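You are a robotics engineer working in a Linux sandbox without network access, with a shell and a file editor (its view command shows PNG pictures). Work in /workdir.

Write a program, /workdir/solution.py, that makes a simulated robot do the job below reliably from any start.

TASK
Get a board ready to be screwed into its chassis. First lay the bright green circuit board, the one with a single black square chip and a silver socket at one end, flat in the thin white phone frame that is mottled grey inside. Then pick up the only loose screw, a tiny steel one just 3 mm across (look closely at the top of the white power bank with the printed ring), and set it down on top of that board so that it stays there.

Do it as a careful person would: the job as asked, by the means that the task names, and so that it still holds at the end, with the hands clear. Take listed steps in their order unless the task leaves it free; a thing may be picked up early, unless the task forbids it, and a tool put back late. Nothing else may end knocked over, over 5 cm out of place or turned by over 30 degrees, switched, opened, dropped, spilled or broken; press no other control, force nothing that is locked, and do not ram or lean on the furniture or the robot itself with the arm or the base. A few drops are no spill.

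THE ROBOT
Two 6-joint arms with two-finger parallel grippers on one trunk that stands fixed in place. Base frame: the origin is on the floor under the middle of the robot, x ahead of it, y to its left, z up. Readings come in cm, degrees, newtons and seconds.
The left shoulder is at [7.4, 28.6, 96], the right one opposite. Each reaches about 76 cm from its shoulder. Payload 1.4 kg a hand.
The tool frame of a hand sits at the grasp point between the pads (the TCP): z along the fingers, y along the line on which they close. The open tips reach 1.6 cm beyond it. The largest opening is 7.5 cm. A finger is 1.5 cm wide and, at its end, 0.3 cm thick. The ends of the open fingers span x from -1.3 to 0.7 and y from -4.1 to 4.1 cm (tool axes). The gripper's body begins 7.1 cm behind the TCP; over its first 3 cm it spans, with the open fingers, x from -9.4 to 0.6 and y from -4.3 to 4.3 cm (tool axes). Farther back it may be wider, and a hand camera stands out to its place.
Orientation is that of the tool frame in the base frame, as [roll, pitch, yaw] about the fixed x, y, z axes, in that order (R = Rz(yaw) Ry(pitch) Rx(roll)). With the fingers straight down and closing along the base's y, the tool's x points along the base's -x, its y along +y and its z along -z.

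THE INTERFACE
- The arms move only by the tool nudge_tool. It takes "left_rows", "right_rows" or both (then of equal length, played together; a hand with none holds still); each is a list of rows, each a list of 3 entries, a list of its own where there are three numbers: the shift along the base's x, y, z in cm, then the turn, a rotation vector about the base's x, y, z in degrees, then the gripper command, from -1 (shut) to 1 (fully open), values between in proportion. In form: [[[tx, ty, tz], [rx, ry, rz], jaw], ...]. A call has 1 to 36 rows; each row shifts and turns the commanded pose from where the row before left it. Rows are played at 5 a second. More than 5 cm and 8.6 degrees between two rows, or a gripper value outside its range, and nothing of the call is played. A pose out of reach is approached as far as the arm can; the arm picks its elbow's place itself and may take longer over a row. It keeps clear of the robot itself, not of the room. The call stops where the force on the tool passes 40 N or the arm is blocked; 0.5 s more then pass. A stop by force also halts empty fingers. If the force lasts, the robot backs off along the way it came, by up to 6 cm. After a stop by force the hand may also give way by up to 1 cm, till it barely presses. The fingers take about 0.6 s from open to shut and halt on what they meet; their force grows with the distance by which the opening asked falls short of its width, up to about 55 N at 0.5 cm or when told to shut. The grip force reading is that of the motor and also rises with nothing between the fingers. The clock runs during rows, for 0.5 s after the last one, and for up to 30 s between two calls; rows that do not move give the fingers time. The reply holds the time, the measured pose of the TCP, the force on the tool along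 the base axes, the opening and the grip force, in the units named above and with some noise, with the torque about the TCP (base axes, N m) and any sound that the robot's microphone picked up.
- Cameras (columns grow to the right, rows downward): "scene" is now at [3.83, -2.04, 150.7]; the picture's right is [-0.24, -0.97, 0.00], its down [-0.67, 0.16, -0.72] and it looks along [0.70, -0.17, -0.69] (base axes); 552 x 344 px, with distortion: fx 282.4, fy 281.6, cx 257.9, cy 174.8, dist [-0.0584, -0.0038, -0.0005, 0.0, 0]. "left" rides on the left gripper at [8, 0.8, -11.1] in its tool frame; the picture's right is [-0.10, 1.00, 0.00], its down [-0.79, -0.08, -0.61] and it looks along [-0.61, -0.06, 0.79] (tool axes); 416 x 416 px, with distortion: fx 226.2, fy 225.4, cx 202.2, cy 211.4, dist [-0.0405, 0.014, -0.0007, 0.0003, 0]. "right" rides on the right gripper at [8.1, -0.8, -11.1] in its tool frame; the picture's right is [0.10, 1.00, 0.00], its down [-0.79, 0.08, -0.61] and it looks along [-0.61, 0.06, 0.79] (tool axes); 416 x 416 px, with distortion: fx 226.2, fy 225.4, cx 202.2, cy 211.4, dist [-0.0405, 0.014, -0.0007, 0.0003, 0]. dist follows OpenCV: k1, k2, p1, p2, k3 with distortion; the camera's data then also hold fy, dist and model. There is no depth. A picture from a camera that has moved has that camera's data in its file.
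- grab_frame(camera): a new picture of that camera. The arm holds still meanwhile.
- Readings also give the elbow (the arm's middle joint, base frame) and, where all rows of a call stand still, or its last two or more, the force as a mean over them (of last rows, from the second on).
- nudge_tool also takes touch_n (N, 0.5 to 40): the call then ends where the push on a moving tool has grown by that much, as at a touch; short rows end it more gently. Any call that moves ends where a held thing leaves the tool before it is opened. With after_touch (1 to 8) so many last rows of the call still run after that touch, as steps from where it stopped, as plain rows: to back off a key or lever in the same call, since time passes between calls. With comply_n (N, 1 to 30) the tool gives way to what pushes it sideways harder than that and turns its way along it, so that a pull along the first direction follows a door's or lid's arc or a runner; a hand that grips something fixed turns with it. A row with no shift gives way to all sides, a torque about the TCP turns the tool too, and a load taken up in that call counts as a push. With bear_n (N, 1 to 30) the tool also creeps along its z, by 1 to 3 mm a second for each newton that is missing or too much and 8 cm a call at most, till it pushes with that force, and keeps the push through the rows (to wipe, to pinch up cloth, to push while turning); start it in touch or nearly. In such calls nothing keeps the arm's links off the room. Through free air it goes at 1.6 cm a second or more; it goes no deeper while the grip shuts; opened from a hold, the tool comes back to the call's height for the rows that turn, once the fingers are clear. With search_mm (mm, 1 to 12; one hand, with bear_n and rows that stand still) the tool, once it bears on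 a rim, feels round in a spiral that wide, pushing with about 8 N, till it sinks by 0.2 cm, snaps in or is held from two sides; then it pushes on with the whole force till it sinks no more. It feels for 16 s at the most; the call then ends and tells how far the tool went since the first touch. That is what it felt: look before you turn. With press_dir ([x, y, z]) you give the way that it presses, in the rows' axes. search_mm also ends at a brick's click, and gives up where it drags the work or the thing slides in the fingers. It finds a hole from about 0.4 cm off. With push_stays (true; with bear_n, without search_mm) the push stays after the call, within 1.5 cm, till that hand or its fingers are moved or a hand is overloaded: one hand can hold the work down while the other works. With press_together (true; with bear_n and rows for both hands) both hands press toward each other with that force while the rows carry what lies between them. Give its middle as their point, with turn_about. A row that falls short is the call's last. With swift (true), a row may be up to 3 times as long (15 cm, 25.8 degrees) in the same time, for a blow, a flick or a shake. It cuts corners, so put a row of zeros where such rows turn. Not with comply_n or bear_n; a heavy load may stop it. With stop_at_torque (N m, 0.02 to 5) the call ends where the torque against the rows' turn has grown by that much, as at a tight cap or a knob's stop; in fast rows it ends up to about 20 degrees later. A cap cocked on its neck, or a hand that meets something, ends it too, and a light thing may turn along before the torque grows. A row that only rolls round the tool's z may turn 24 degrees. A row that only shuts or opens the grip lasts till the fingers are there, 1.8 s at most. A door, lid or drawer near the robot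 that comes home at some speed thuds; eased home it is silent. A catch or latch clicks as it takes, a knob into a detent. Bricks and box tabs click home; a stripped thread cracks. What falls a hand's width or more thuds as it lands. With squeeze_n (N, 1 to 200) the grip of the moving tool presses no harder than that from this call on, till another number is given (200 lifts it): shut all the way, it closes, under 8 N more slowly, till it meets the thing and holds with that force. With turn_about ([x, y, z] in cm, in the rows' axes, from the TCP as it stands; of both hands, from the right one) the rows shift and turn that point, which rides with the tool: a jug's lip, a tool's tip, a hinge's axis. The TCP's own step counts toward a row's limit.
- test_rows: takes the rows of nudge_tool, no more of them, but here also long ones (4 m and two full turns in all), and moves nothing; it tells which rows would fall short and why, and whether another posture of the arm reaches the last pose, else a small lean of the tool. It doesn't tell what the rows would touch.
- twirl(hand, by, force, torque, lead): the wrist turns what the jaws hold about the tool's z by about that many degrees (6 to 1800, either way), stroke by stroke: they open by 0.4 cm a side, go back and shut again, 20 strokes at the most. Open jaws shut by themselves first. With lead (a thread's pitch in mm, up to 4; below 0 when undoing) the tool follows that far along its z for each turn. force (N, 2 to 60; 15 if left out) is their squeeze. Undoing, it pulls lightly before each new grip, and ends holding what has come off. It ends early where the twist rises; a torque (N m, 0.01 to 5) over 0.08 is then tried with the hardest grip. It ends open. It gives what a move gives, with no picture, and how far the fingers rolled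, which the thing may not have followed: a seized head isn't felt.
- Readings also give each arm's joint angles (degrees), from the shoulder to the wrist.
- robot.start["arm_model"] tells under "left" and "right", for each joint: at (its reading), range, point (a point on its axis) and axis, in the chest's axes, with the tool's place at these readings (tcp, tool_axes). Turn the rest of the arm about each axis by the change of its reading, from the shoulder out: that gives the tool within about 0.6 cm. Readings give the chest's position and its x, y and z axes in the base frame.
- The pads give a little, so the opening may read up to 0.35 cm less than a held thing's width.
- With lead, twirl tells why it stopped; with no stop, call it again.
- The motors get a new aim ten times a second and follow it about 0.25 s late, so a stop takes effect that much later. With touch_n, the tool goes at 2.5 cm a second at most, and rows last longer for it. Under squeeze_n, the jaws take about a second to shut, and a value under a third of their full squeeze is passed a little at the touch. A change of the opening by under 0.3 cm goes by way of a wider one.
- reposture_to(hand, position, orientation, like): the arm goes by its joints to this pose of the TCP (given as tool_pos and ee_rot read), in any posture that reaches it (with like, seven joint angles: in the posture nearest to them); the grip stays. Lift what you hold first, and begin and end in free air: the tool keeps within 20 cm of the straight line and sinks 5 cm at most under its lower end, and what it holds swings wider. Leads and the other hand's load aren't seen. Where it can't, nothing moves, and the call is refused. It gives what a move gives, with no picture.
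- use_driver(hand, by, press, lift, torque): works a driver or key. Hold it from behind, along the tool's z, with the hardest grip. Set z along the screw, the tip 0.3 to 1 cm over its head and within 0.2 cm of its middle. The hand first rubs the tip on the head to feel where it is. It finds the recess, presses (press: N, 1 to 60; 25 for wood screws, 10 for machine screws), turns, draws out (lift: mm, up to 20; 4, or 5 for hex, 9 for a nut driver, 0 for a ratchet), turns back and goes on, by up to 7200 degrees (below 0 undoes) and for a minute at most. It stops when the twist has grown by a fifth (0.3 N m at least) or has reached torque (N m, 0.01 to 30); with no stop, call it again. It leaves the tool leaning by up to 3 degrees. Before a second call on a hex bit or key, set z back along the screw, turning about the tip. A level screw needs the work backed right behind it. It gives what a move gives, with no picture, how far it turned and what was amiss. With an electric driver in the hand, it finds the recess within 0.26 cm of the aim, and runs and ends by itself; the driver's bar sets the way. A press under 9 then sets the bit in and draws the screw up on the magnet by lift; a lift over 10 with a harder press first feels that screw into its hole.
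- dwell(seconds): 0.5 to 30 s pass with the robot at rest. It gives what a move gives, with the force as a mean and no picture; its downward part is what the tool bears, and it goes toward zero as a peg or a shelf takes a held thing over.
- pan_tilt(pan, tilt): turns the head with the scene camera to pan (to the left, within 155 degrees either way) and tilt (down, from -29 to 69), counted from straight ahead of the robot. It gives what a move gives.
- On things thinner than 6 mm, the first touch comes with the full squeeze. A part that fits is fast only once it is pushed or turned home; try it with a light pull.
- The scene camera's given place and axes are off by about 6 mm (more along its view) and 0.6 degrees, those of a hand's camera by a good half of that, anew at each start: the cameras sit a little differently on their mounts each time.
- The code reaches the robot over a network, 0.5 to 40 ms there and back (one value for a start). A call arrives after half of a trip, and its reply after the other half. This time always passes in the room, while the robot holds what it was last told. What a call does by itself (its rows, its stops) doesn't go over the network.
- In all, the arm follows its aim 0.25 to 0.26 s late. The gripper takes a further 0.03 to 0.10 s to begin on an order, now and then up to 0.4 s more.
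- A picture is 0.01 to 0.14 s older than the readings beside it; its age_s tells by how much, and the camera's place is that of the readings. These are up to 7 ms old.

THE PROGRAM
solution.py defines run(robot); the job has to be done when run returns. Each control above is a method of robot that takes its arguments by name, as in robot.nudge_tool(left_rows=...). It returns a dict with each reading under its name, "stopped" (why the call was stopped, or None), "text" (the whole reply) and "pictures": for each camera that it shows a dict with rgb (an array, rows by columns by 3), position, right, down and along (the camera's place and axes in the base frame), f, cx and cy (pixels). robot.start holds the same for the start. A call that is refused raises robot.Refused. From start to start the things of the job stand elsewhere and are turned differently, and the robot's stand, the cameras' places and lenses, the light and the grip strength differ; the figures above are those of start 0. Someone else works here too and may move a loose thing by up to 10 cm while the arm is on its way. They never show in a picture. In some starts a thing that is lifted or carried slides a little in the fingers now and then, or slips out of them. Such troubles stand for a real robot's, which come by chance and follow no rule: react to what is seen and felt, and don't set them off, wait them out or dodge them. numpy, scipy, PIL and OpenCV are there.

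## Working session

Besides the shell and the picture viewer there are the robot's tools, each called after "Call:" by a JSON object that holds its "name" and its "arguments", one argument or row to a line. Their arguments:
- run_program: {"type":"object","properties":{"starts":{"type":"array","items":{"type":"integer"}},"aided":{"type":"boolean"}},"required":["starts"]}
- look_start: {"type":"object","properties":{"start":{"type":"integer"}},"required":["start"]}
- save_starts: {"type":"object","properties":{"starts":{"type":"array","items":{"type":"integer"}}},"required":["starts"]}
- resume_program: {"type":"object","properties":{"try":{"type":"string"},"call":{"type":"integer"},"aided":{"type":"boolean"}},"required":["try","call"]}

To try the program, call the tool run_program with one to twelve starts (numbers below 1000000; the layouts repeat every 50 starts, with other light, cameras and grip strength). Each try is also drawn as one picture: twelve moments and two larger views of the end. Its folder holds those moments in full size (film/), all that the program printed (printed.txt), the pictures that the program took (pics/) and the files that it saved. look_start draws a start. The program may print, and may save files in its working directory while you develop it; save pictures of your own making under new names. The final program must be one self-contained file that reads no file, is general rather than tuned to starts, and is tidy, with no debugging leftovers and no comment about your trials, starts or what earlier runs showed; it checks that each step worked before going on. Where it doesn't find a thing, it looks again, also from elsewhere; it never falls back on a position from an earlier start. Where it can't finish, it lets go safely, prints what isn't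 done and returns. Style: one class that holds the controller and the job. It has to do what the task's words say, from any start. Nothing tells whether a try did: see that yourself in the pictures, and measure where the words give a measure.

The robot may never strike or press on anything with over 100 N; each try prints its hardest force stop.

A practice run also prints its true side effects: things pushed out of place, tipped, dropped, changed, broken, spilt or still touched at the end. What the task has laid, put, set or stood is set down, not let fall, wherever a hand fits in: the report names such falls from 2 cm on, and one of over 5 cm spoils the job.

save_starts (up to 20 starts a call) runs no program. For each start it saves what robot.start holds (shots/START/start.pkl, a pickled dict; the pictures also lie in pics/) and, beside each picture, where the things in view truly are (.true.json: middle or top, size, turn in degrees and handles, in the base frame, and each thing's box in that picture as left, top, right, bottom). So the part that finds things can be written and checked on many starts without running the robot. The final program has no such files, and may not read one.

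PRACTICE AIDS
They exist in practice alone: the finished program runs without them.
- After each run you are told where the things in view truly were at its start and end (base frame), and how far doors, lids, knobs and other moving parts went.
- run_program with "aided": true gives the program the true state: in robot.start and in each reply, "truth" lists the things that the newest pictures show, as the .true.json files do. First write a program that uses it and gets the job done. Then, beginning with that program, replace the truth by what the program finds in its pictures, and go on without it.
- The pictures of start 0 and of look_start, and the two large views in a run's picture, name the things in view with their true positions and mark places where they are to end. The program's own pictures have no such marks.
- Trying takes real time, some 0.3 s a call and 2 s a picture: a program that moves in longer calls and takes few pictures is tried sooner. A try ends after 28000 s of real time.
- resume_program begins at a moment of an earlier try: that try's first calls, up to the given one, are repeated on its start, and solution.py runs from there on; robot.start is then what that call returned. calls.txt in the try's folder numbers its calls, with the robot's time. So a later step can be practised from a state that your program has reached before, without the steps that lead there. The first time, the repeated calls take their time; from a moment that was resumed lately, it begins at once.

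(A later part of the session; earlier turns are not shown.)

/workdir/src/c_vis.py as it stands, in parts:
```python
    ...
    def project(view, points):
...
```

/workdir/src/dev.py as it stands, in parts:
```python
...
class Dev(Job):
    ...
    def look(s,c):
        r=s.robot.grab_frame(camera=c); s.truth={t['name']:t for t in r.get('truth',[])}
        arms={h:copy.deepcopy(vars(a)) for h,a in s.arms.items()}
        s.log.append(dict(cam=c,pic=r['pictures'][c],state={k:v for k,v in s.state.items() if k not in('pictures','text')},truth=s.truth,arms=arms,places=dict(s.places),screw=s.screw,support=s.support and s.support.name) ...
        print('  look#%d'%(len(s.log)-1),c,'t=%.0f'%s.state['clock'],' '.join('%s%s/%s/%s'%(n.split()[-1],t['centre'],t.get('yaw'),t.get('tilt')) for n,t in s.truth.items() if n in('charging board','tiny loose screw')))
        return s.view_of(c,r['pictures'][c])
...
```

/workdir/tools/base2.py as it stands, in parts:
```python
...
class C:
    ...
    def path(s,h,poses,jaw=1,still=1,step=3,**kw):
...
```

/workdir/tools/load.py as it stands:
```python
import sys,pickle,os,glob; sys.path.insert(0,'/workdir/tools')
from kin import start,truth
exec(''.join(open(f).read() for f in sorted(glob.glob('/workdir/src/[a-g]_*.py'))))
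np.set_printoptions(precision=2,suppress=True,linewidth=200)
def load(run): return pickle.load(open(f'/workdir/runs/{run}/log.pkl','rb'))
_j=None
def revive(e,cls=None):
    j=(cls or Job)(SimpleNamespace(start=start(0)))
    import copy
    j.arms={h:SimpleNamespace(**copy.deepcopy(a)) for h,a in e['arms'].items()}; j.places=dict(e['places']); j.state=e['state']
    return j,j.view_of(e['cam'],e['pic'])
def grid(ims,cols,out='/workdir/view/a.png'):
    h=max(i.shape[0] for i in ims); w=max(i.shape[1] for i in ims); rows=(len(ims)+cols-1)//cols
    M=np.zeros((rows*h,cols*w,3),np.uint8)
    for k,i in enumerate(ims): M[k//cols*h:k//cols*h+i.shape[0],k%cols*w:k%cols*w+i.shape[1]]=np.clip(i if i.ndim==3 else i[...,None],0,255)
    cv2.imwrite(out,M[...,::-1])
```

```bash
cd /workdir && grep -n "look#27 " -A34 runs/049_start80/out.txt | grep -v "poised" | cut -c1-170 | sed 's/board\[[^ ]* [^ ]* [^ ]*//' | tail -32;  grep -n "look#6[0-3] " -A3 runs/049_start80/out.txt | cut -c1-170 | sed 's/board\[[^ ]* [^ ]* [^ ]*//'
```

```text
137:  look#27 right t=248 
138-    spot power bank [49.01 10.89 76.  ] 86.5 err [-3.8   1.59  0.   -0.21] q [37.2 39.2 81.7 39.  88.5 -0.2]
139-    spot frame [52.04 -9.11 76.  ] 1.5 err [-3.5   1.82  0.   -0.42] q [37.2 39.2 81.7 39.  88.5 -0.2]
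140-    specks wood 24.0@[44.5 -0.5] 1.1@[50.3 -3. ] 1.0@[47.8 -0.4]
141-FOUND [44.51 -0.49 76.  ] None
142-PLAN right board ((2.1, -1.2, 0.16), 8) 3.0s
143-    jaw 3.0 r true [43.52 -0.94 83.05] lag [-0.15 -0.02 -1.  ] [-0.5  0.8  0.3] F [3.86, 2.66, -0.57] op 3.02 0.0  253.2
144-  look#28 right t=255 
145-    spot power bank [48.91 10.97 76.  ] 85.9 err [-3.28  1.56  0.   -0.44] q [37.  45.4 81.4 30.5 88.5 -0.3]
146-    spot frame [52.   -9.05 76.  ] 1.3 err [-3.57  1.61  0.   -0.47] q [37.  45.4 81.4 30.5 88.5 -0.3]
147-    specks wood 21.9@[44.5 -0.4] 0.8@[41.8 -3.1] 0.7@[44.5 -2.4]
149-    trace z-floor/aim-floor 3.09/1.60 3.16/2.57
150-    down r true [45.22  0.18 77.72] lag [0.27 0.05 0.59] [ 0.5 -0.4 -0.1] F [-2.5, -0.9, 2.7] op 3.02 0.0  264.1
151-  look#29 right t=264 
152-    spot power bank [48.83 11.05 76.  ] 86.0 err [-3.37  1.36  0.   -0.36] q [36.9 46.8 81.4 30.4 88.1 -0.1]
153-    spot frame [51.94 -8.98 76.  ] 1.4 err [-3.37  1.54  0.   -0.42] q [36.9 46.8 81.4 30.4 88.1 -0.1]
154-    specks wood 20.0@[44.4 -0.4] 0.9@[41.6 -3. ] 0.8@[42.6 -2.2]
155-    sighted miss [-2.57 -0.02 -0.93]
157-    trace z-floor/aim-floor 1.80/1.60 1.69/1.25 1.62/0.90 1.58/0.55 1.54/0.20 1.62/1.05
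158-    down r true [43.28 -1.45 76.19] lag [0.24 0.04 0.57] [ 0.5 -0.4 -0.1] F [-3.1, -0.8, 3.6] op 3.02 0.0  279.1
159-  look#30 right t=279 
160-    spot frame [52.01 -9.28 76.  ] 1.3 err [-2.99  1.43  0.   -0.41] q [36.7 45.1 88.  27.6 88.1  0. ]
161-    specks wood 17.0@[44.6 -0.6] 1.0@[41.1  0.8] 0.3@[42.3  2.8]
162-    sighted miss [ 1.66  0.13 -0.51]
164-    trace z-floor/aim-floor 1.68/1.60 1.65/1.25 1.62/0.90 1.60/0.55 1.55/0.20 1.65/1.04
165-    down r true [44.5  -0.52 76.22] lag [0.17 0.14 0.61] [ 0.4 -0.6 -0. ] F [0.4, -0.3, 4.2] op 3.02 0.1  300.3
166-  look#31 right t=300 
167-    spot frame [51.93 -9.05 76.  ] 1.3 err [-3.17  1.53  0.   -0.44] q [36.8 48.7 81.3 31.3 88.3 -0.3]
168-    specks wood 12.5@[44.4 -0.5] 0.8@[46.  -0.3] 0.5@[43.7 -4.6]
169-    sighted miss [ 0.18 -0.12 -0.07]
171-    trace z-floor/aim-floor 1.69/1.60 1.64/1.25 1.58/0.90 1.57/0.55 1.54/0.20 1.59/1.03
273:  look#60 right t=494 
274-    spot frame [53.09 -8.42 76.  ] 1.5 err [-2.89  1.54  0.   -0.53] q [23.3 53.2 53.4 56.3 87.5 -0.4]
275-    seated True [0.22 0.62 0.6 ] -179.86314722503835
276-    specks board 0.8@[55.3 -5.2] 0.8@[50.  -5.7] 0.6@[56.  -9.5]
277:  look#61 right t=497 
278-    spot power bank [49.51 11.86 76.  ] 84.9 err [-3.15  1.97  0.   -0.39] q [26.8 46.4 69.5 44.2 87.7 -0.1]
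279-    spot frame [52.72 -8.52 76.  ] 1.5 err [-2.76  1.39  0.   -0.73] q [26.8 46.4 69.5 44.2 87.7 -0.1]
280-    specks wood 21.6@[47.2  0.8] 1.1@[50.8 -2.8] 1.1@[51.3  0.4]
--
283:  look#62 left t=512 
284-    spot frame [53.25 -8.41 76.  ] 8.0 err [ 1.88 -2.69  0.   -0.07] q [38.7 56.4 52.2 42.9 87.9  0.7]
285-    jaw 3.0 l true [50.67 -6.72 83.96] lag [0.04 0.09 0.31] [ 0.6 -0.2  0.4] F [-3.23, 2.58, 0.21] op 3.47 0.1  517.2
286:  look#63 left t=521 
287-    spot power bank [47.56 11.18 76.  ] 92.3 err [-0.25 -2.13  0.    0.19] q [ 34.6  58.9  55.5  54.8  76.3 -59.2]
288-    spot frame [53.35 -8.12 76.  ] 7.9 err [ 2.13 -2.45  0.    0.39] q [ 34.6  58.9  55.5  54.8  76.3 -59.2]
289-    specks wood 0.4@[43.4 -2.7] 0.4@[43.4 -1.9] 0.3@[50.  -1.3]
```

```bash
cd /workdir && grep -n "look#6[2-6] " -A2 runs/049_start81/out.txt | grep spot | cut -c1-150; grep -n "look#4[1-3] " -A2 runs/049_start77/out.txt | grep spot | cut -c1-150;  grep -n "look#42 " -A14 runs/049_start77/out.txt | grep -E "landed|jaw|trace" | cut -c1-150; grep -n "look#32 " -A16 runs/049_start80/out.txt | cut -c1-170 | sed 's/board\[[^ ]* [^ ]* [^ ]*//'; cat > /tmp/k5.py <<'E'
import sys; sys.path.insert(0,'/workdir/tools')
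from load import *
ims=[]
for a in sys.argv[1:]:
    run,k=a.split('#'); e=load(run)[int(k)]; im=e['pic']['rgb'].astype(np.float32); im=np.ascontiguousarray(255*(im/im.max())**.8)
    t=e['truth'].get('tiny loose screw'); j,v=revive(e)
    if e['screw'] is not None: cv2.circle(im,tuple(j.project(v,e['screw'][None])[0].round().astype(int).tolist()),12,(255,255,0),1)
    cv2.putText(im,a,(2,12),0,.45,(255,255,0),1); ims.append(im)
grid(ims,3)
E
python3 /tmp/k5.py 049_start81#65 049_start77#43 049_start80#29 049_start71#57 049_start76#60 049_start76#59
```

```text
388-    spot frame [52.45 -9.16 76.  ] 10.5 err [-2.   -0.37  0.   -0.15] q [ 39.9  23.1 105.   32.8  88.2   0.2]
394-    spot frame [53.12 -8.96 76.  ] 10.5 err [-2.05  0.72  0.    0.52] q [ 40.3  33.7 101.7  25.8  88.3   0.3]
401-    spot frame [53.25 -8.94 76.  ] 10.5 err [-2.14  0.56  0.    0.54] q [ 40.8  38.2 100.9  24.7  88.8   0.1]
408-    spot frame [53.29 -8.95 76.  ] 10.5 err [-2.17  0.51  0.    0.55] q [ 40.7  36.4 104.2  23.   88.7   0. ]
418-    spot frame [53.26 -8.89 76.  ] 10.7 err [-2.25  0.53  0.    0.54] q [ 40.7  37.3 102.6  24.   88.7   0. ]
260-    spot power bank [48.16 11.53 76.  ] 90.8 err [-3.42  0.6   0.    0.12] q [37.3 30.6 94.5 33.5 89.4  0.1]
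261-    spot frame [ 52.69 -11.25  76.  ] 170.4 err [-2.78  1.66  0.   -0.15] q [37.3 30.6 94.5 33.5 89.4  0.1]
267-    spot power bank [48.24 11.74 76.  ] 90.5 err [-2.66  1.02  0.    0.07] q [37.3 40.7 89.7 29.  89.3 -0.1]
268-    spot frame [ 52.77 -11.21  76.  ] 170.3 err [-2.43  1.7   0.   -0.07] q [37.3 40.7 89.7 29.  89.3 -0.1]
275-    spot frame [ 52.72 -11.24  76.  ] 170.1 err [-2.37  1.52  0.   -0.04] q [37.6 45.1 88.1 29.8 89.2  0.1]
271-    trace z-floor/aim-floor 1.97/1.60 1.84/1.25 1.80/0.90 1.79/0.55 1.84/1.31
279-    trace z-floor/aim-floor 1.86/1.60 1.82/1.25 1.82/0.90 1.79/0.55 1.81/1.32
173:  look#32 right t=318 
174-    spot frame [51.89 -9.11 76.  ] 1.3 err [-3.13  1.44  0.   -0.44] q [36.9 48.8 81.2 31.2 88.3  0. ]
175-    specks wood 16.6@[44.4 -0.5] 1.0@[41.7 -3. ] 0.5@[46.  -0.2]
176-    sighted miss [ 0.01 -0.05  0.  ]
177-    landed miss [ 0.03 -0.04 -0.01] [-0.1  0.2 -0.2] r true [44.57 -0.41 76.16] lag [0.2  0.1  0.56] [ 0.3 -0.3 -0. ] F [-6.8, -3.9, 3.7] op 3.02 0.1  318.0
178-    jaw 0.9 r true [44.7  -0.13 76.17] lag [0.33 0.39 0.57] [ 0.9 -0.4  0.2] F [-4.52, -3.03, 3.88] op 0.87 0.0  320.4
179-    jaw 3.0 r true [45.17 -0.02 76.62] lag [-0.16 -0.36 -1.45] [-1.   1.2 -0.3] F [0.27, 0.54, -1.74] op 2.97 0.0  323.2
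180-    poised r true [44.76 -0.27 76.58] lag [ 0.16 -0.14 -0.79] [-0.1  0.3 -0.2] F [3.5, 1.2, -1.6] op 2.97 0.1  333.2
181-    trace z-floor/aim-floor 1.64/1.60 1.64/1.25 1.62/0.90 1.58/0.55 1.52/0.20 1.58/1.01
182-    down r true [44.7  -0.41 76.15] lag [0.26 0.07 0.57] [ 0.5 -0.3 -0. ] F [-6.7, -4.5, 4.4] op 2.97 0.5  339.2
183-  look#33 right t=339 
184-    spot frame [51.93 -9.16 76.  ] 1.2 err [-3.11  1.45  0.   -0.45] q [36.7 49.1 80.5 31.7 88.1 -0.1]
185-    specks wood 16.0@[44.4 -0.6] 1.1@[41.8 -3.1] 0.7@[42.4  3.7]
186-    sighted miss [-0.06 -0.03  0.05]
187-    landed miss [ 0.08  0.02 -0.03] [-0.   0.4 -0.1] r true [44.7  -0.41 76.14] lag [0.26 0.07 0.57] [ 0.5 -0.3 -0. ] F [-6.7, -4.5, 4.4] op 2.97 0.5  339.2
188-    jaw 0.9 r true [44.74 -0.33 76.14] lag [0.3  0.15 0.57] [ 0.7 -0.1 -0. ] F [-2.42, -1.2, 3.57] op 0.98 0.1  342.4
189-    jaw 0.0 r true [44.79 -0.21 76.14] lag [0.34 0.27 0.57] [ 0.8 -0.3  0.2] F [-1.3, -0.41, 4.1] op 0.0 35.6  343.5
```

View /workdir/view/a.png

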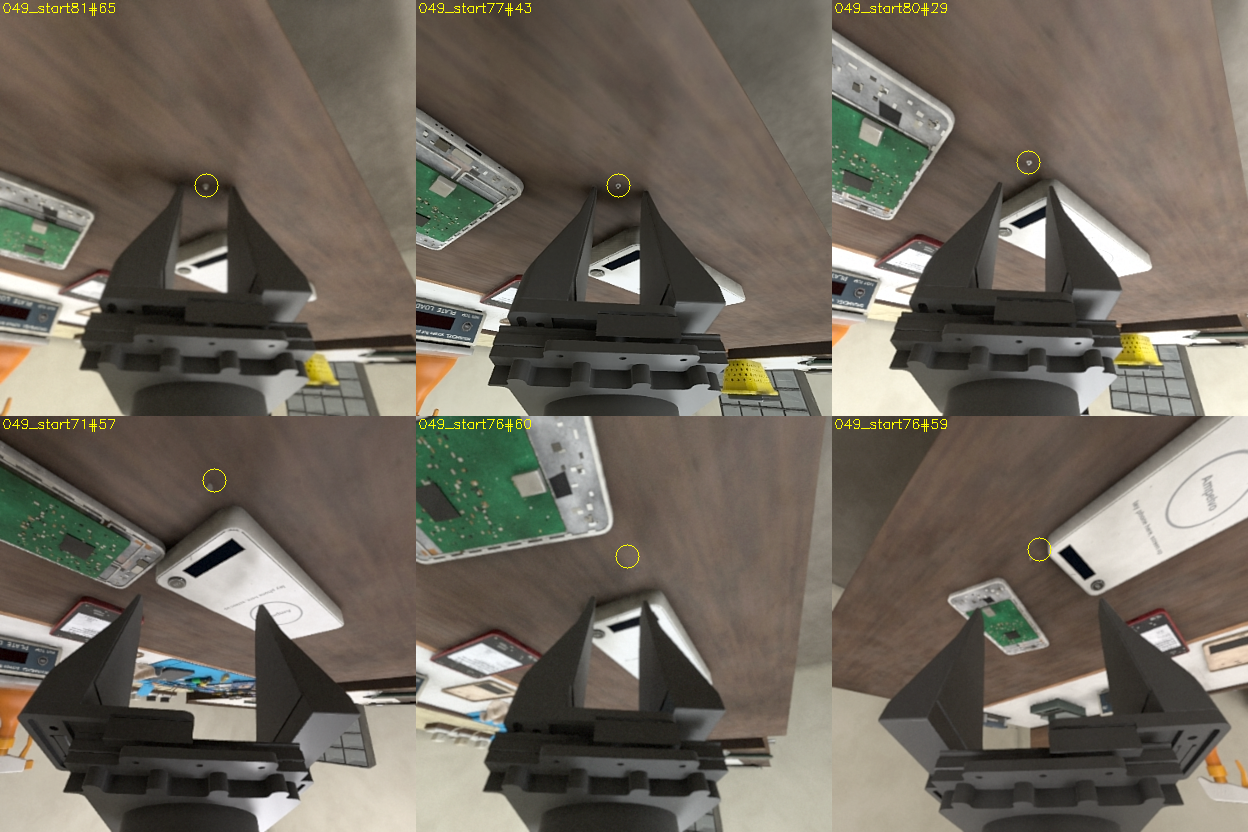

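```bash
cd /workdir && wc -l src/*.py && cat src/a_head.py src/b_kin.py
```

```text
  138 src/a_head.py
  278 src/b_kin.py
  194 src/c_vis.py
  100 src/d_find.py
   77 src/dev.py
  151 src/e_board.py
  289 src/f_screw.py
   49 src/g_job.py
 1276 total
"""Lay the green board in the phone frame, then set the loose screw down on the board.

Lengths are in cm and angles in degrees. A pose is a 4 x 4 matrix in the base frame, and the
pose of a hand is taken midway between the ends of its fingers. The arms' readings are off by
some degrees, so every close look at a thing that lies flat also tells how the hand truly stands.
"""
import itertools
from contextlib import suppress
from types import SimpleNamespace

import cv2
import numpy as np
from scipy.ndimage import map_coordinates, median_filter
from scipy.optimize import least_squares
from scipy.spatial.transform import Rotation

HANDS = ("left", "right")
JOINTS = [0, 1, 3, 4, 5, 6]
BENCH_HEIGHT = 76.0
TIP_BEYOND_TCP = 1.6
WIDEST_OPENING = 7.5
PAD_GIVE = 0.04
TIP_CORNERS = np.array([[0.6, 0, 0], [-0.46, 0, 0]])
POISE_HEIGHT = 1.2
CREEP = 0.6
CARRY_HEIGHT = 79.6
STEEPEST_LEAN = 47
SHANK_LEAN = 14
CELL = 0.05

BOARD = SimpleNamespace(name="board", length=9.0, width=6.0, height=0.16, corner=0.4)
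SOCKET = SimpleNamespace(length=1.35, width=1.0, height=0.45, corner=0, foot=(3.8, 0, 0.16))
CHIP = (-2.6, 0, 0.25)
FRAME = SimpleNamespace(name="frame", length=14.9, width=7.3, height=0.6, corner=1.4)
BANK = SimpleNamespace(name="power bank", length=19.0, width=8.0, height=1.8, corner=1.4)
# The bank's outline doesn't tell its ends apart, so its button is given room at both.
BUTTON = SimpleNamespace(length=1.6, width=1.6, height=0.1, corner=0.8, feet=[(-8.1, -2.5, 1.8), (8.1, 2.5, 1.8)])
# The fingers let go of the screw by a hair only: on opening wider they would drag the board along.
SCREW = SimpleNamespace(name="screw", width=0.3, height=0.3, squeeze=8, opening=3.0, parting=0.7)
# Spots on the board for the screw, each with a cost; the plain field before the socket is best.
SCREW_SPOTS = {(2, 0): 0, (2.1, 1.2): 1, (2.1, -1.2): 1, (0, 0): 2, (-0.3, 1.4): 3, (-0.3, -1.4): 3, (-2.6, 0): 5}

# Outline of a finger as its own hand's camera sees it; y counts from the finger's pad.
FINGER = np.array([
    [-3.41, 0.0, -4.19], [-2.24, 0.0, -2.30], [-1.13, 0.0, -0.80], [-0.46, 0.0, -0.15],
    [0.64, 0.0, -0.16], [0.5, 0.35, 0.0], [0.5, 0.53, -1.02], [0.5, 0.82, -2.64],
    [0.5, 1.64, -4.62], [0.5, 2.36, -6.35]])


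def pose(position=(0, 0, 0), turn=(0, 0, 0)):
    """The pose with this position and rotation vector."""
    matrix = np.eye(4)
    matrix[:3, :3] = cv2.Rodrigues(np.radians(np.asarray(turn, float)))[0]
    matrix[:3, 3] = position
    return matrix


def turn_of(matrix):
    return Rotation.from_matrix(matrix[:3, :3]).as_rotvec(degrees=True)


def yaw_of(matrix):
    return np.degrees(np.arctan2(matrix[1, 0], matrix[0, 0]))


def wrap(angle, period=360):
    return (angle + period / 2) % period - period / 2


def inverse(matrix):
    return np.linalg.inv(matrix)


def apply(matrix, points):
    return np.asarray(points, float) @ matrix[:3, :3].T + matrix[:3, 3]


def about(point, turn):
    """The motion that turns everything about this point."""
    return pose(point, turn) @ pose(-np.asarray(point, float))


def raised(matrix, height):
    return pose((0, 0, height)) @ matrix


def hand_pose(point, yaw=0.0, lean=0.0):
    """Fingers down on the point with the camera facing along yaw; lean swings the wrist back."""
    return pose(point, (0, 0, yaw)) @ pose(turn=(0, 180 - lean, 0))


def resting_pose(point, yaw, lean):
    """Like hand_pose, but resting at the point's height, with the part of the pads that comes lowest around it."""
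    hand = hand_pose(point, yaw, lean) @ pose((-0.13 - lean / 130, 0, 0))
    return raised(hand, point[2] - apply(hand, TIP_CORNERS)[:, 2].min())


def distance_outside(thing, place, points):
    """How far points lie outside a thing's outline, seen from above; negative inside it."""
    beyond = np.abs(apply(inverse(place), points)[..., :2]) - [thing.length / 2, thing.width / 2] + thing.corner
    return np.linalg.norm(beyond.clip(0), axis=-1) + beyond.max(-1).clip(max=0) - thing.corner


def blur(image, sigma):
    return cv2.GaussianBlur(image.astype(np.float32), (0, 0), sigma / CELL)


def grow(image, radius):
    disc = cv2.getStructuringElement(cv2.MORPH_ELLIPSE, (2 * round(radius / CELL) + 1,) * 2)
    return cv2.dilate(image.astype(np.float32), disc).astype(image.dtype)


def around(image, radius):
    """The highest value on a circle round each cell."""
    cells = round(radius / CELL)
    circle = cv2.circle(np.zeros((2 * cells + 3,) * 2, np.uint8), (cells + 1, cells + 1), cells, 1, 2)
    return cv2.dilate(image.astype(np.float32), circle)


def other_hand(hand):
    return HANDS[1 - HANDS.index(hand)]


def require(condition, trouble):
    if not condition:
        raise RuntimeError(trouble)


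class Job:
    def __init__(self, robot):
        self.robot = robot
        self.state = robot.start
        self.arms = {hand: self.describe_arm(hand) for hand in HANDS}
        self.places, self.doubted_places = {}, []
        self.board_view = self.bare_view = None
        self.screw, self.support, self.misses = None, None, []
        self.poor_grips, self.troubles = [], []

    # ------------------------------------------------------------------ kinematics

    def describe_arm(self, hand):
        start = self.robot.start
        model = start["arm_model"][hand]
        chest = np.array(start["chest position"])
        axes = np.array(model["axis"])[JOINTS]
        tool = pose(chest + model["tcp"], turn_of(np.array(model["tool_axes"]).T))
        return SimpleNamespace(
            at=np.array(model["at"])[JOINTS], range=np.array(model["range"])[JOINTS],
            points=np.array(model["point"])[JOINTS] + chest,
            axes=axes / np.linalg.norm(axes, axis=1, keepdims=True),
            tip=tool @ pose((0, 0, TIP_BEYOND_TCP)), aim=self.reading(hand), jaw=1.0,
            mount=inverse(self.reading(hand)) @ self.camera_pose(start["pictures"][hand]),
            mount_shift=np.zeros(3), errors=[], load=None, taken_at=None, touched_at=0.0,
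            shut_opening=0.0, shut_force=0.0)

    def reading(self, hand):
        turn = Rotation.from_euler("xyz", self.state[hand + "_ee_rot"], degrees=True)
        tool = pose(self.state[hand + "_tool_pos"], turn.as_rotvec(degrees=True))
        return tool @ pose((0, 0, TIP_BEYOND_TCP))

    def error_near(self, hand, point):
        """The tilt and the height that the hand's readings lack there, going by the looks taken nearest."""
        samples = [(1e-9, np.zeros(4))] + [(1 / (np.linalg.norm(place - point) ** 4 + 50), error)
                                           for place, error in self.arms[hand].errors]
        return sum(weight * error for weight, error in samples) / sum(weight for weight, _ in samples)

    def as_true(self, hand, read):
        error = self.error_near(hand, read[:3, 3])
        return raised(about(read[:3, 3], error[:3]) @ read, error[3])

    def as_read(self, hand, true):
        error = self.error_near(hand, true[:3, 3])
        return raised(about(true[:3, 3], -error[:3]) @ true, -error[3])

    def where(self, hand):
        return self.as_true(hand, self.reading(hand))

    def forward(self, hand, angles):
        """The hand's pose at these joint angles, and its Jacobian."""
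        arm = self.arms[hand]
        chain, axes, points = np.eye(4), [], []
        for axis, point, change in zip(arm.axes, arm.points, angles - arm.at):
            axes.append(chain[:3, :3] @ axis)
            points.append(apply(chain, point))
            chain = chain @ about(point, axis * change)
        tip = chain @ arm.tip
        return tip, np.vstack([np.cross(axes, tip[:3, 3] - np.array(points)).T, np.array(axes).T])

    def solve(self, hand, target, margin=1.0):
        """Joint angles for a pose that keep a margin from the stops and from a straight elbow."""
        arm = self.arms[hand]
        low, high = arm.range[:, 0] + margin, arm.range[:, 1] - margin
        low[2] = 18 + 3 * margin
        offset = target[:2, 3] - arm.points[0, :2]
        bearing = np.degrees(np.arctan2(offset[1], offset[0]))
        roll = wrap(np.degrees(np.arctan2(-target[0, 1], target[1, 1])) - bearing)
        angles = np.array([bearing * arm.axes[0, 2], 45, 75, 50, 90, -roll * arm.axes[0, 2]])
        weight = np.array([1, 1, 1, 20, 20, 20.0])
        previous = np.inf
        for step in range(40):
            angles = np.clip(angles, low, high)
            tip, jacobian = self.forward(hand, angles)
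            error = weight * np.r_[target[:3, 3] - tip[:3, 3], np.radians(turn_of(target @ inverse(tip)))]
            size = np.linalg.norm(error)
            if size < 0.01:
                return angles
            if step > 5 and size > 0.95 * previous:
                break
            previous, jacobian = size, jacobian * weight[:, None]
            change = np.degrees(np.linalg.solve(jacobian.T @ jacobian + 0.3 * np.eye(6), jacobian.T @ error))
            angles = angles + change * min(1, 30 / np.abs(change).max())
        return None

    def reaches(self, hand, target, margin=4.0):
        return self.solve(hand, self.as_read(hand, target), margin) is not None

    def bearing(self, hand, point):
        offset = point - self.arms[hand].points[0]
        return np.degrees(np.arctan2(offset[1], offset[0]))

    def stretch(self, hand, point):
        return np.linalg.norm((point - self.arms[hand].points[0])[:2])

    def nearer_hand(self, point):
        return min(HANDS, key=lambda hand: self.stretch(hand, point))

    def swung(self, hand, start, height):
        """The pose after a turn of the shoulder alone that lifts the hand by this height."""
        angles = self.solve(hand, start, 0)
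        twist = self.forward(hand, self.joint_angles(hand) if angles is None else angles)[1][:, 1]
        twist = twist * height / twist[2]
        return pose(twist[:3]) @ about(start[:3, 3], np.degrees(twist[3:])) @ start

    def above(self, hand, target, height):
        """A pose this far over the target; close to it, one that keeps the elbow as it will be down there."""
        if height > 3 and self.reaches(hand, raised(target, height)):
            return raised(target, height)
        return self.as_true(hand, self.swung(hand, self.as_read(hand, target), height))

    # ------------------------------------------------------------------ motion

    def play(self, hand, path, speed=15.0, rest=1, **options):
        """Lead the hand's aim through these poses (as read), at most at this speed in cm/s."""
        arm = self.arms[hand]
        rows = []
        for target in path:
            shift = (target - arm.aim) @ [0, 0, -TIP_BEYOND_TCP, 1]
            turn = turn_of(target @ inverse(arm.aim))
            count = int(np.ceil(max(5 * np.linalg.norm(shift) / speed, np.linalg.norm(turn) / 8, 1e-6)))
            rows += [[(shift[:3] / count).tolist(), (turn / count).tolist(), arm.jaw]] * count
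            arm.aim = target
        rows += [[[0, 0, 0], [0, 0, 0], arm.jaw]] * rest
        told = ""
        for first in range(0, len(rows), 36):
            self.state = self.robot.nudge_tool(**{hand + "_rows": rows[first:first + 36]}, **options)
            told += self.state["text"]
            if self.state["stopped"]:
                break
        if "left the tool" in told:
            arm.load = None
        if self.state["stopped"] or "now the measured" in told:
            arm.aim = self.reading(hand)
        elif "out of reach" in told:
            self.reset_aim(hand)
        require(not self.state["stopped"], f"the {hand} hand stopped: {self.state['stopped']}")

    def reset_aim(self, hand):
        """After a move that fell short, make the hand aim where it is."""
        here = self.reading(hand)
        self.state = self.robot.reposture_to(hand=hand, position=self.state[hand + "_tool_pos"],
                                             orientation=self.state[hand + "_ee_rot"],
                                             like=self.state[hand + "_joint angles"])
        self.arms[hand].aim = here

    def set_jaw(self, hand, opening, **options):
        self.arms[hand].jaw = 2 * opening / WIDEST_OPENING - 1
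        self.play(hand, [], rest=3, **options)

    def joint_angles(self, hand):
        return np.array(self.state[hand + "_joint angles"])[JOINTS]

    def travel(self, hand, target):
        """Go to a pose in free air by way of the joints, not under the straight line, nor over it with a load."""
        arm = self.arms[hand]
        goal = self.as_read(hand, target)
        end = self.solve(hand, goal)
        require(end is not None, f"the {hand} hand can't reach its goal")
        begin, height = self.joint_angles(hand), arm.aim[2, 3]
        count = int(np.abs(end - begin).max() / 5) + 1
        path = []
        for share in np.arange(1, count) / count:
            waypoint = self.forward(hand, begin + share * (end - begin))[0]
            lack = height + share * (goal[2, 3] - height) - waypoint[2, 3]
            path.append(raised(waypoint, lack if arm.load else max(0, lack)))
        self.play(hand, path + [goal], speed=9 if arm.load else 18, rest=3)
        require(np.linalg.norm((goal - self.reading(hand))[:3, 3]) < 3.5, f"the {hand} hand fell short of its goal")

    def approach(self, hand, target, heights, sight):
        """Come down over a target by stages; at each, sight() tells anew where it is, till it stays put."""
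        heights = list(heights)
        for _ in range(len(heights) + 5):
            expected = self.as_read(hand, target)
            self.travel(hand, self.above(hand, target, heights[0]))
            target = sight()
            if np.linalg.norm((self.as_read(hand, target) - expected)[:3, 3]) < 0.3 * heights[0]:
                heights.pop(0)
            if not heights:
                return target
        require(False, f"the {hand} hand's target doesn't stay put")

    def is_over(self, hand, target, tolerance):
        """Whether the hand is within tolerance of a target, along and across its fingers."""
        miss = (self.where(hand) - target)[:2, 3]
        across = target[:2, 1] / np.linalg.norm(target[:2, 1])
        return abs(miss @ [across[1], -across[0]]) < tolerance[0] and abs(miss @ across) < tolerance[1]

    def land(self, hand, target, tolerance, depth, sight=None):
        """Bring the hand down on a surface, again till it rests on the target, which sight() may put right."""
        drift = np.zeros(3)
        for _ in range(6):
            aim = pose(-drift) @ self.as_read(hand, target)
            self.poise(hand, aim, max(min(tolerance) / 2, 0.1))
            self.touch_down(hand, aim[2, 3] - depth)
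            target = sight() if sight else target
            if self.is_over(hand, target, tolerance):
                return target
            drift += 0.7 * ((self.reading(hand) - aim)[:3, 3] * [1, 1, 0] - drift)
            self.lift(hand, POISE_HEIGHT)
        require(False, f"the {hand} hand doesn't come down where it should")

    def poise(self, hand, goal, tolerance):
        """Settle a shoulder's turn above the goal; a fading wiggle frees the joints from their friction."""
        aim = self.swung(hand, goal, POISE_HEIGHT)
        for _ in range(4):
            angles = self.solve(hand, aim, 0)
            require(angles is not None, f"the {hand} hand can't reach down there")
            wiggle = [angles + np.array([0.5, 0, -1.1, 0.7, 0.6, 0.7]) * (-1) ** k * (1 - k / 8) for k in range(8)]
            self.play(hand, [aim] * 3 + [self.forward(hand, each)[0] for each in wiggle] + [aim], speed=6)
            here = self.reading(hand)
            landing = self.swung(hand, here, goal[2, 3] - here[2, 3])
            shift, turn = (goal - landing)[:3, 3], turn_of(goal @ inverse(landing))
            if np.linalg.norm(shift) < tolerance and np.linalg.norm(turn) < 5 * tolerance:
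                return
            aim = pose(0.7 * shift) @ about(aim[:3, 3], 0.7 * turn) @ aim

    def touch_down(self, hand, floor):
        """Lower the hand by the shoulder till it reads this height or trails its aim more than friction explains."""
        arm = self.arms[hand]
        step = POISE_HEIGHT
        for _ in range(20):
            self.play(hand, [self.swung(hand, arm.aim, -step)], speed=2.5)
            here = self.reading(hand)
            lever = np.linalg.norm(here[:2, 3] - arm.points[0, :2])
            arm.touched_at = here[2, 3]
            if here[2, 3] < floor:
                return
            if here[2, 3] - arm.aim[2, 3] > lever * np.radians(1.5):
                self.play(hand, [self.swung(hand, here, -lever * np.radians(0.6))])
                self.stay_down(hand)
                return
            step = np.clip(here[2, 3] - floor, 0.2, 0.35)
        require(False, f"the {hand} hand found no surface under it")

    def stay_down(self, hand):
        """Bring the hand back on the surface if it has come off it since the touch."""
        arm = self.arms[hand]
        for _ in range(4):
            if self.reading(hand)[2, 3] > arm.touched_at + 0.2:
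                self.play(hand, [self.swung(hand, arm.aim, -0.25)], speed=2.5)

    def lift(self, hand, height):
        self.play(hand, [self.swung(hand, self.reading(hand), height + 0.7)], speed=4)

    def rise(self, hand, height=CARRY_HEIGHT):
        lack = height - self.where(hand)[2, 3]
        if lack > 0.5:
            self.lift(hand, lack)

    def grasp(self, hand, thing):
        """Shut the fingers on the thing between them; fingers that rise meanwhile have slid over it."""
        arm, height = self.arms[hand], self.reading(hand)[2, 3]
        with suppress(RuntimeError):
            self.set_jaw(hand, 0, squeeze_n=thing.squeeze)
        arm.load, arm.taken_at = thing, self.where(hand)
        slid_over = thing is SCREW and self.reading(hand)[2, 3] > height + 0.13
        if self.state["stopped"] or slid_over or not self.holds(hand):
            self.release(hand)
            require(False, f"the fingers missed the {thing.name}")

    def grip_reading(self, hand):
        return self.state[hand + "_opening"] - self.arms[hand].shut_opening, self.state[hand + "_finger_force"]

    def holds(self, hand):
        """Whether the load is still there; one so thin that it sinks into the pads shows in the force alone."""
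        arm = self.arms[hand]
        width, force = self.grip_reading(hand)
        if arm.load is None or force < 1.5 or (width < PAD_GIVE and abs(force - arm.shut_force) < 2):
            return False
        return 0.93 * arm.load.width - 0.38 < width < arm.load.width + 0.4

    def release(self, hand):
        arm = self.arms[hand]
        self.set_jaw(hand, arm.load.parting)
        arm.load = None
        self.lift(hand, 3)

    def park(self, hand):
        require(not self.holds(hand), f"the {hand} hand still holds something")
        if self.arms[hand].jaw < 1:
            self.rise(hand)
            self.set_jaw(hand, WIDEST_OPENING)
        target = hand_pose((27, 40 if hand == "left" else -42, 93))
        if np.linalg.norm((target - self.where(hand))[:3, 3]) > 4:
            self.rise(hand, BENCH_HEIGHT + 7)
            self.travel(hand, target)
```

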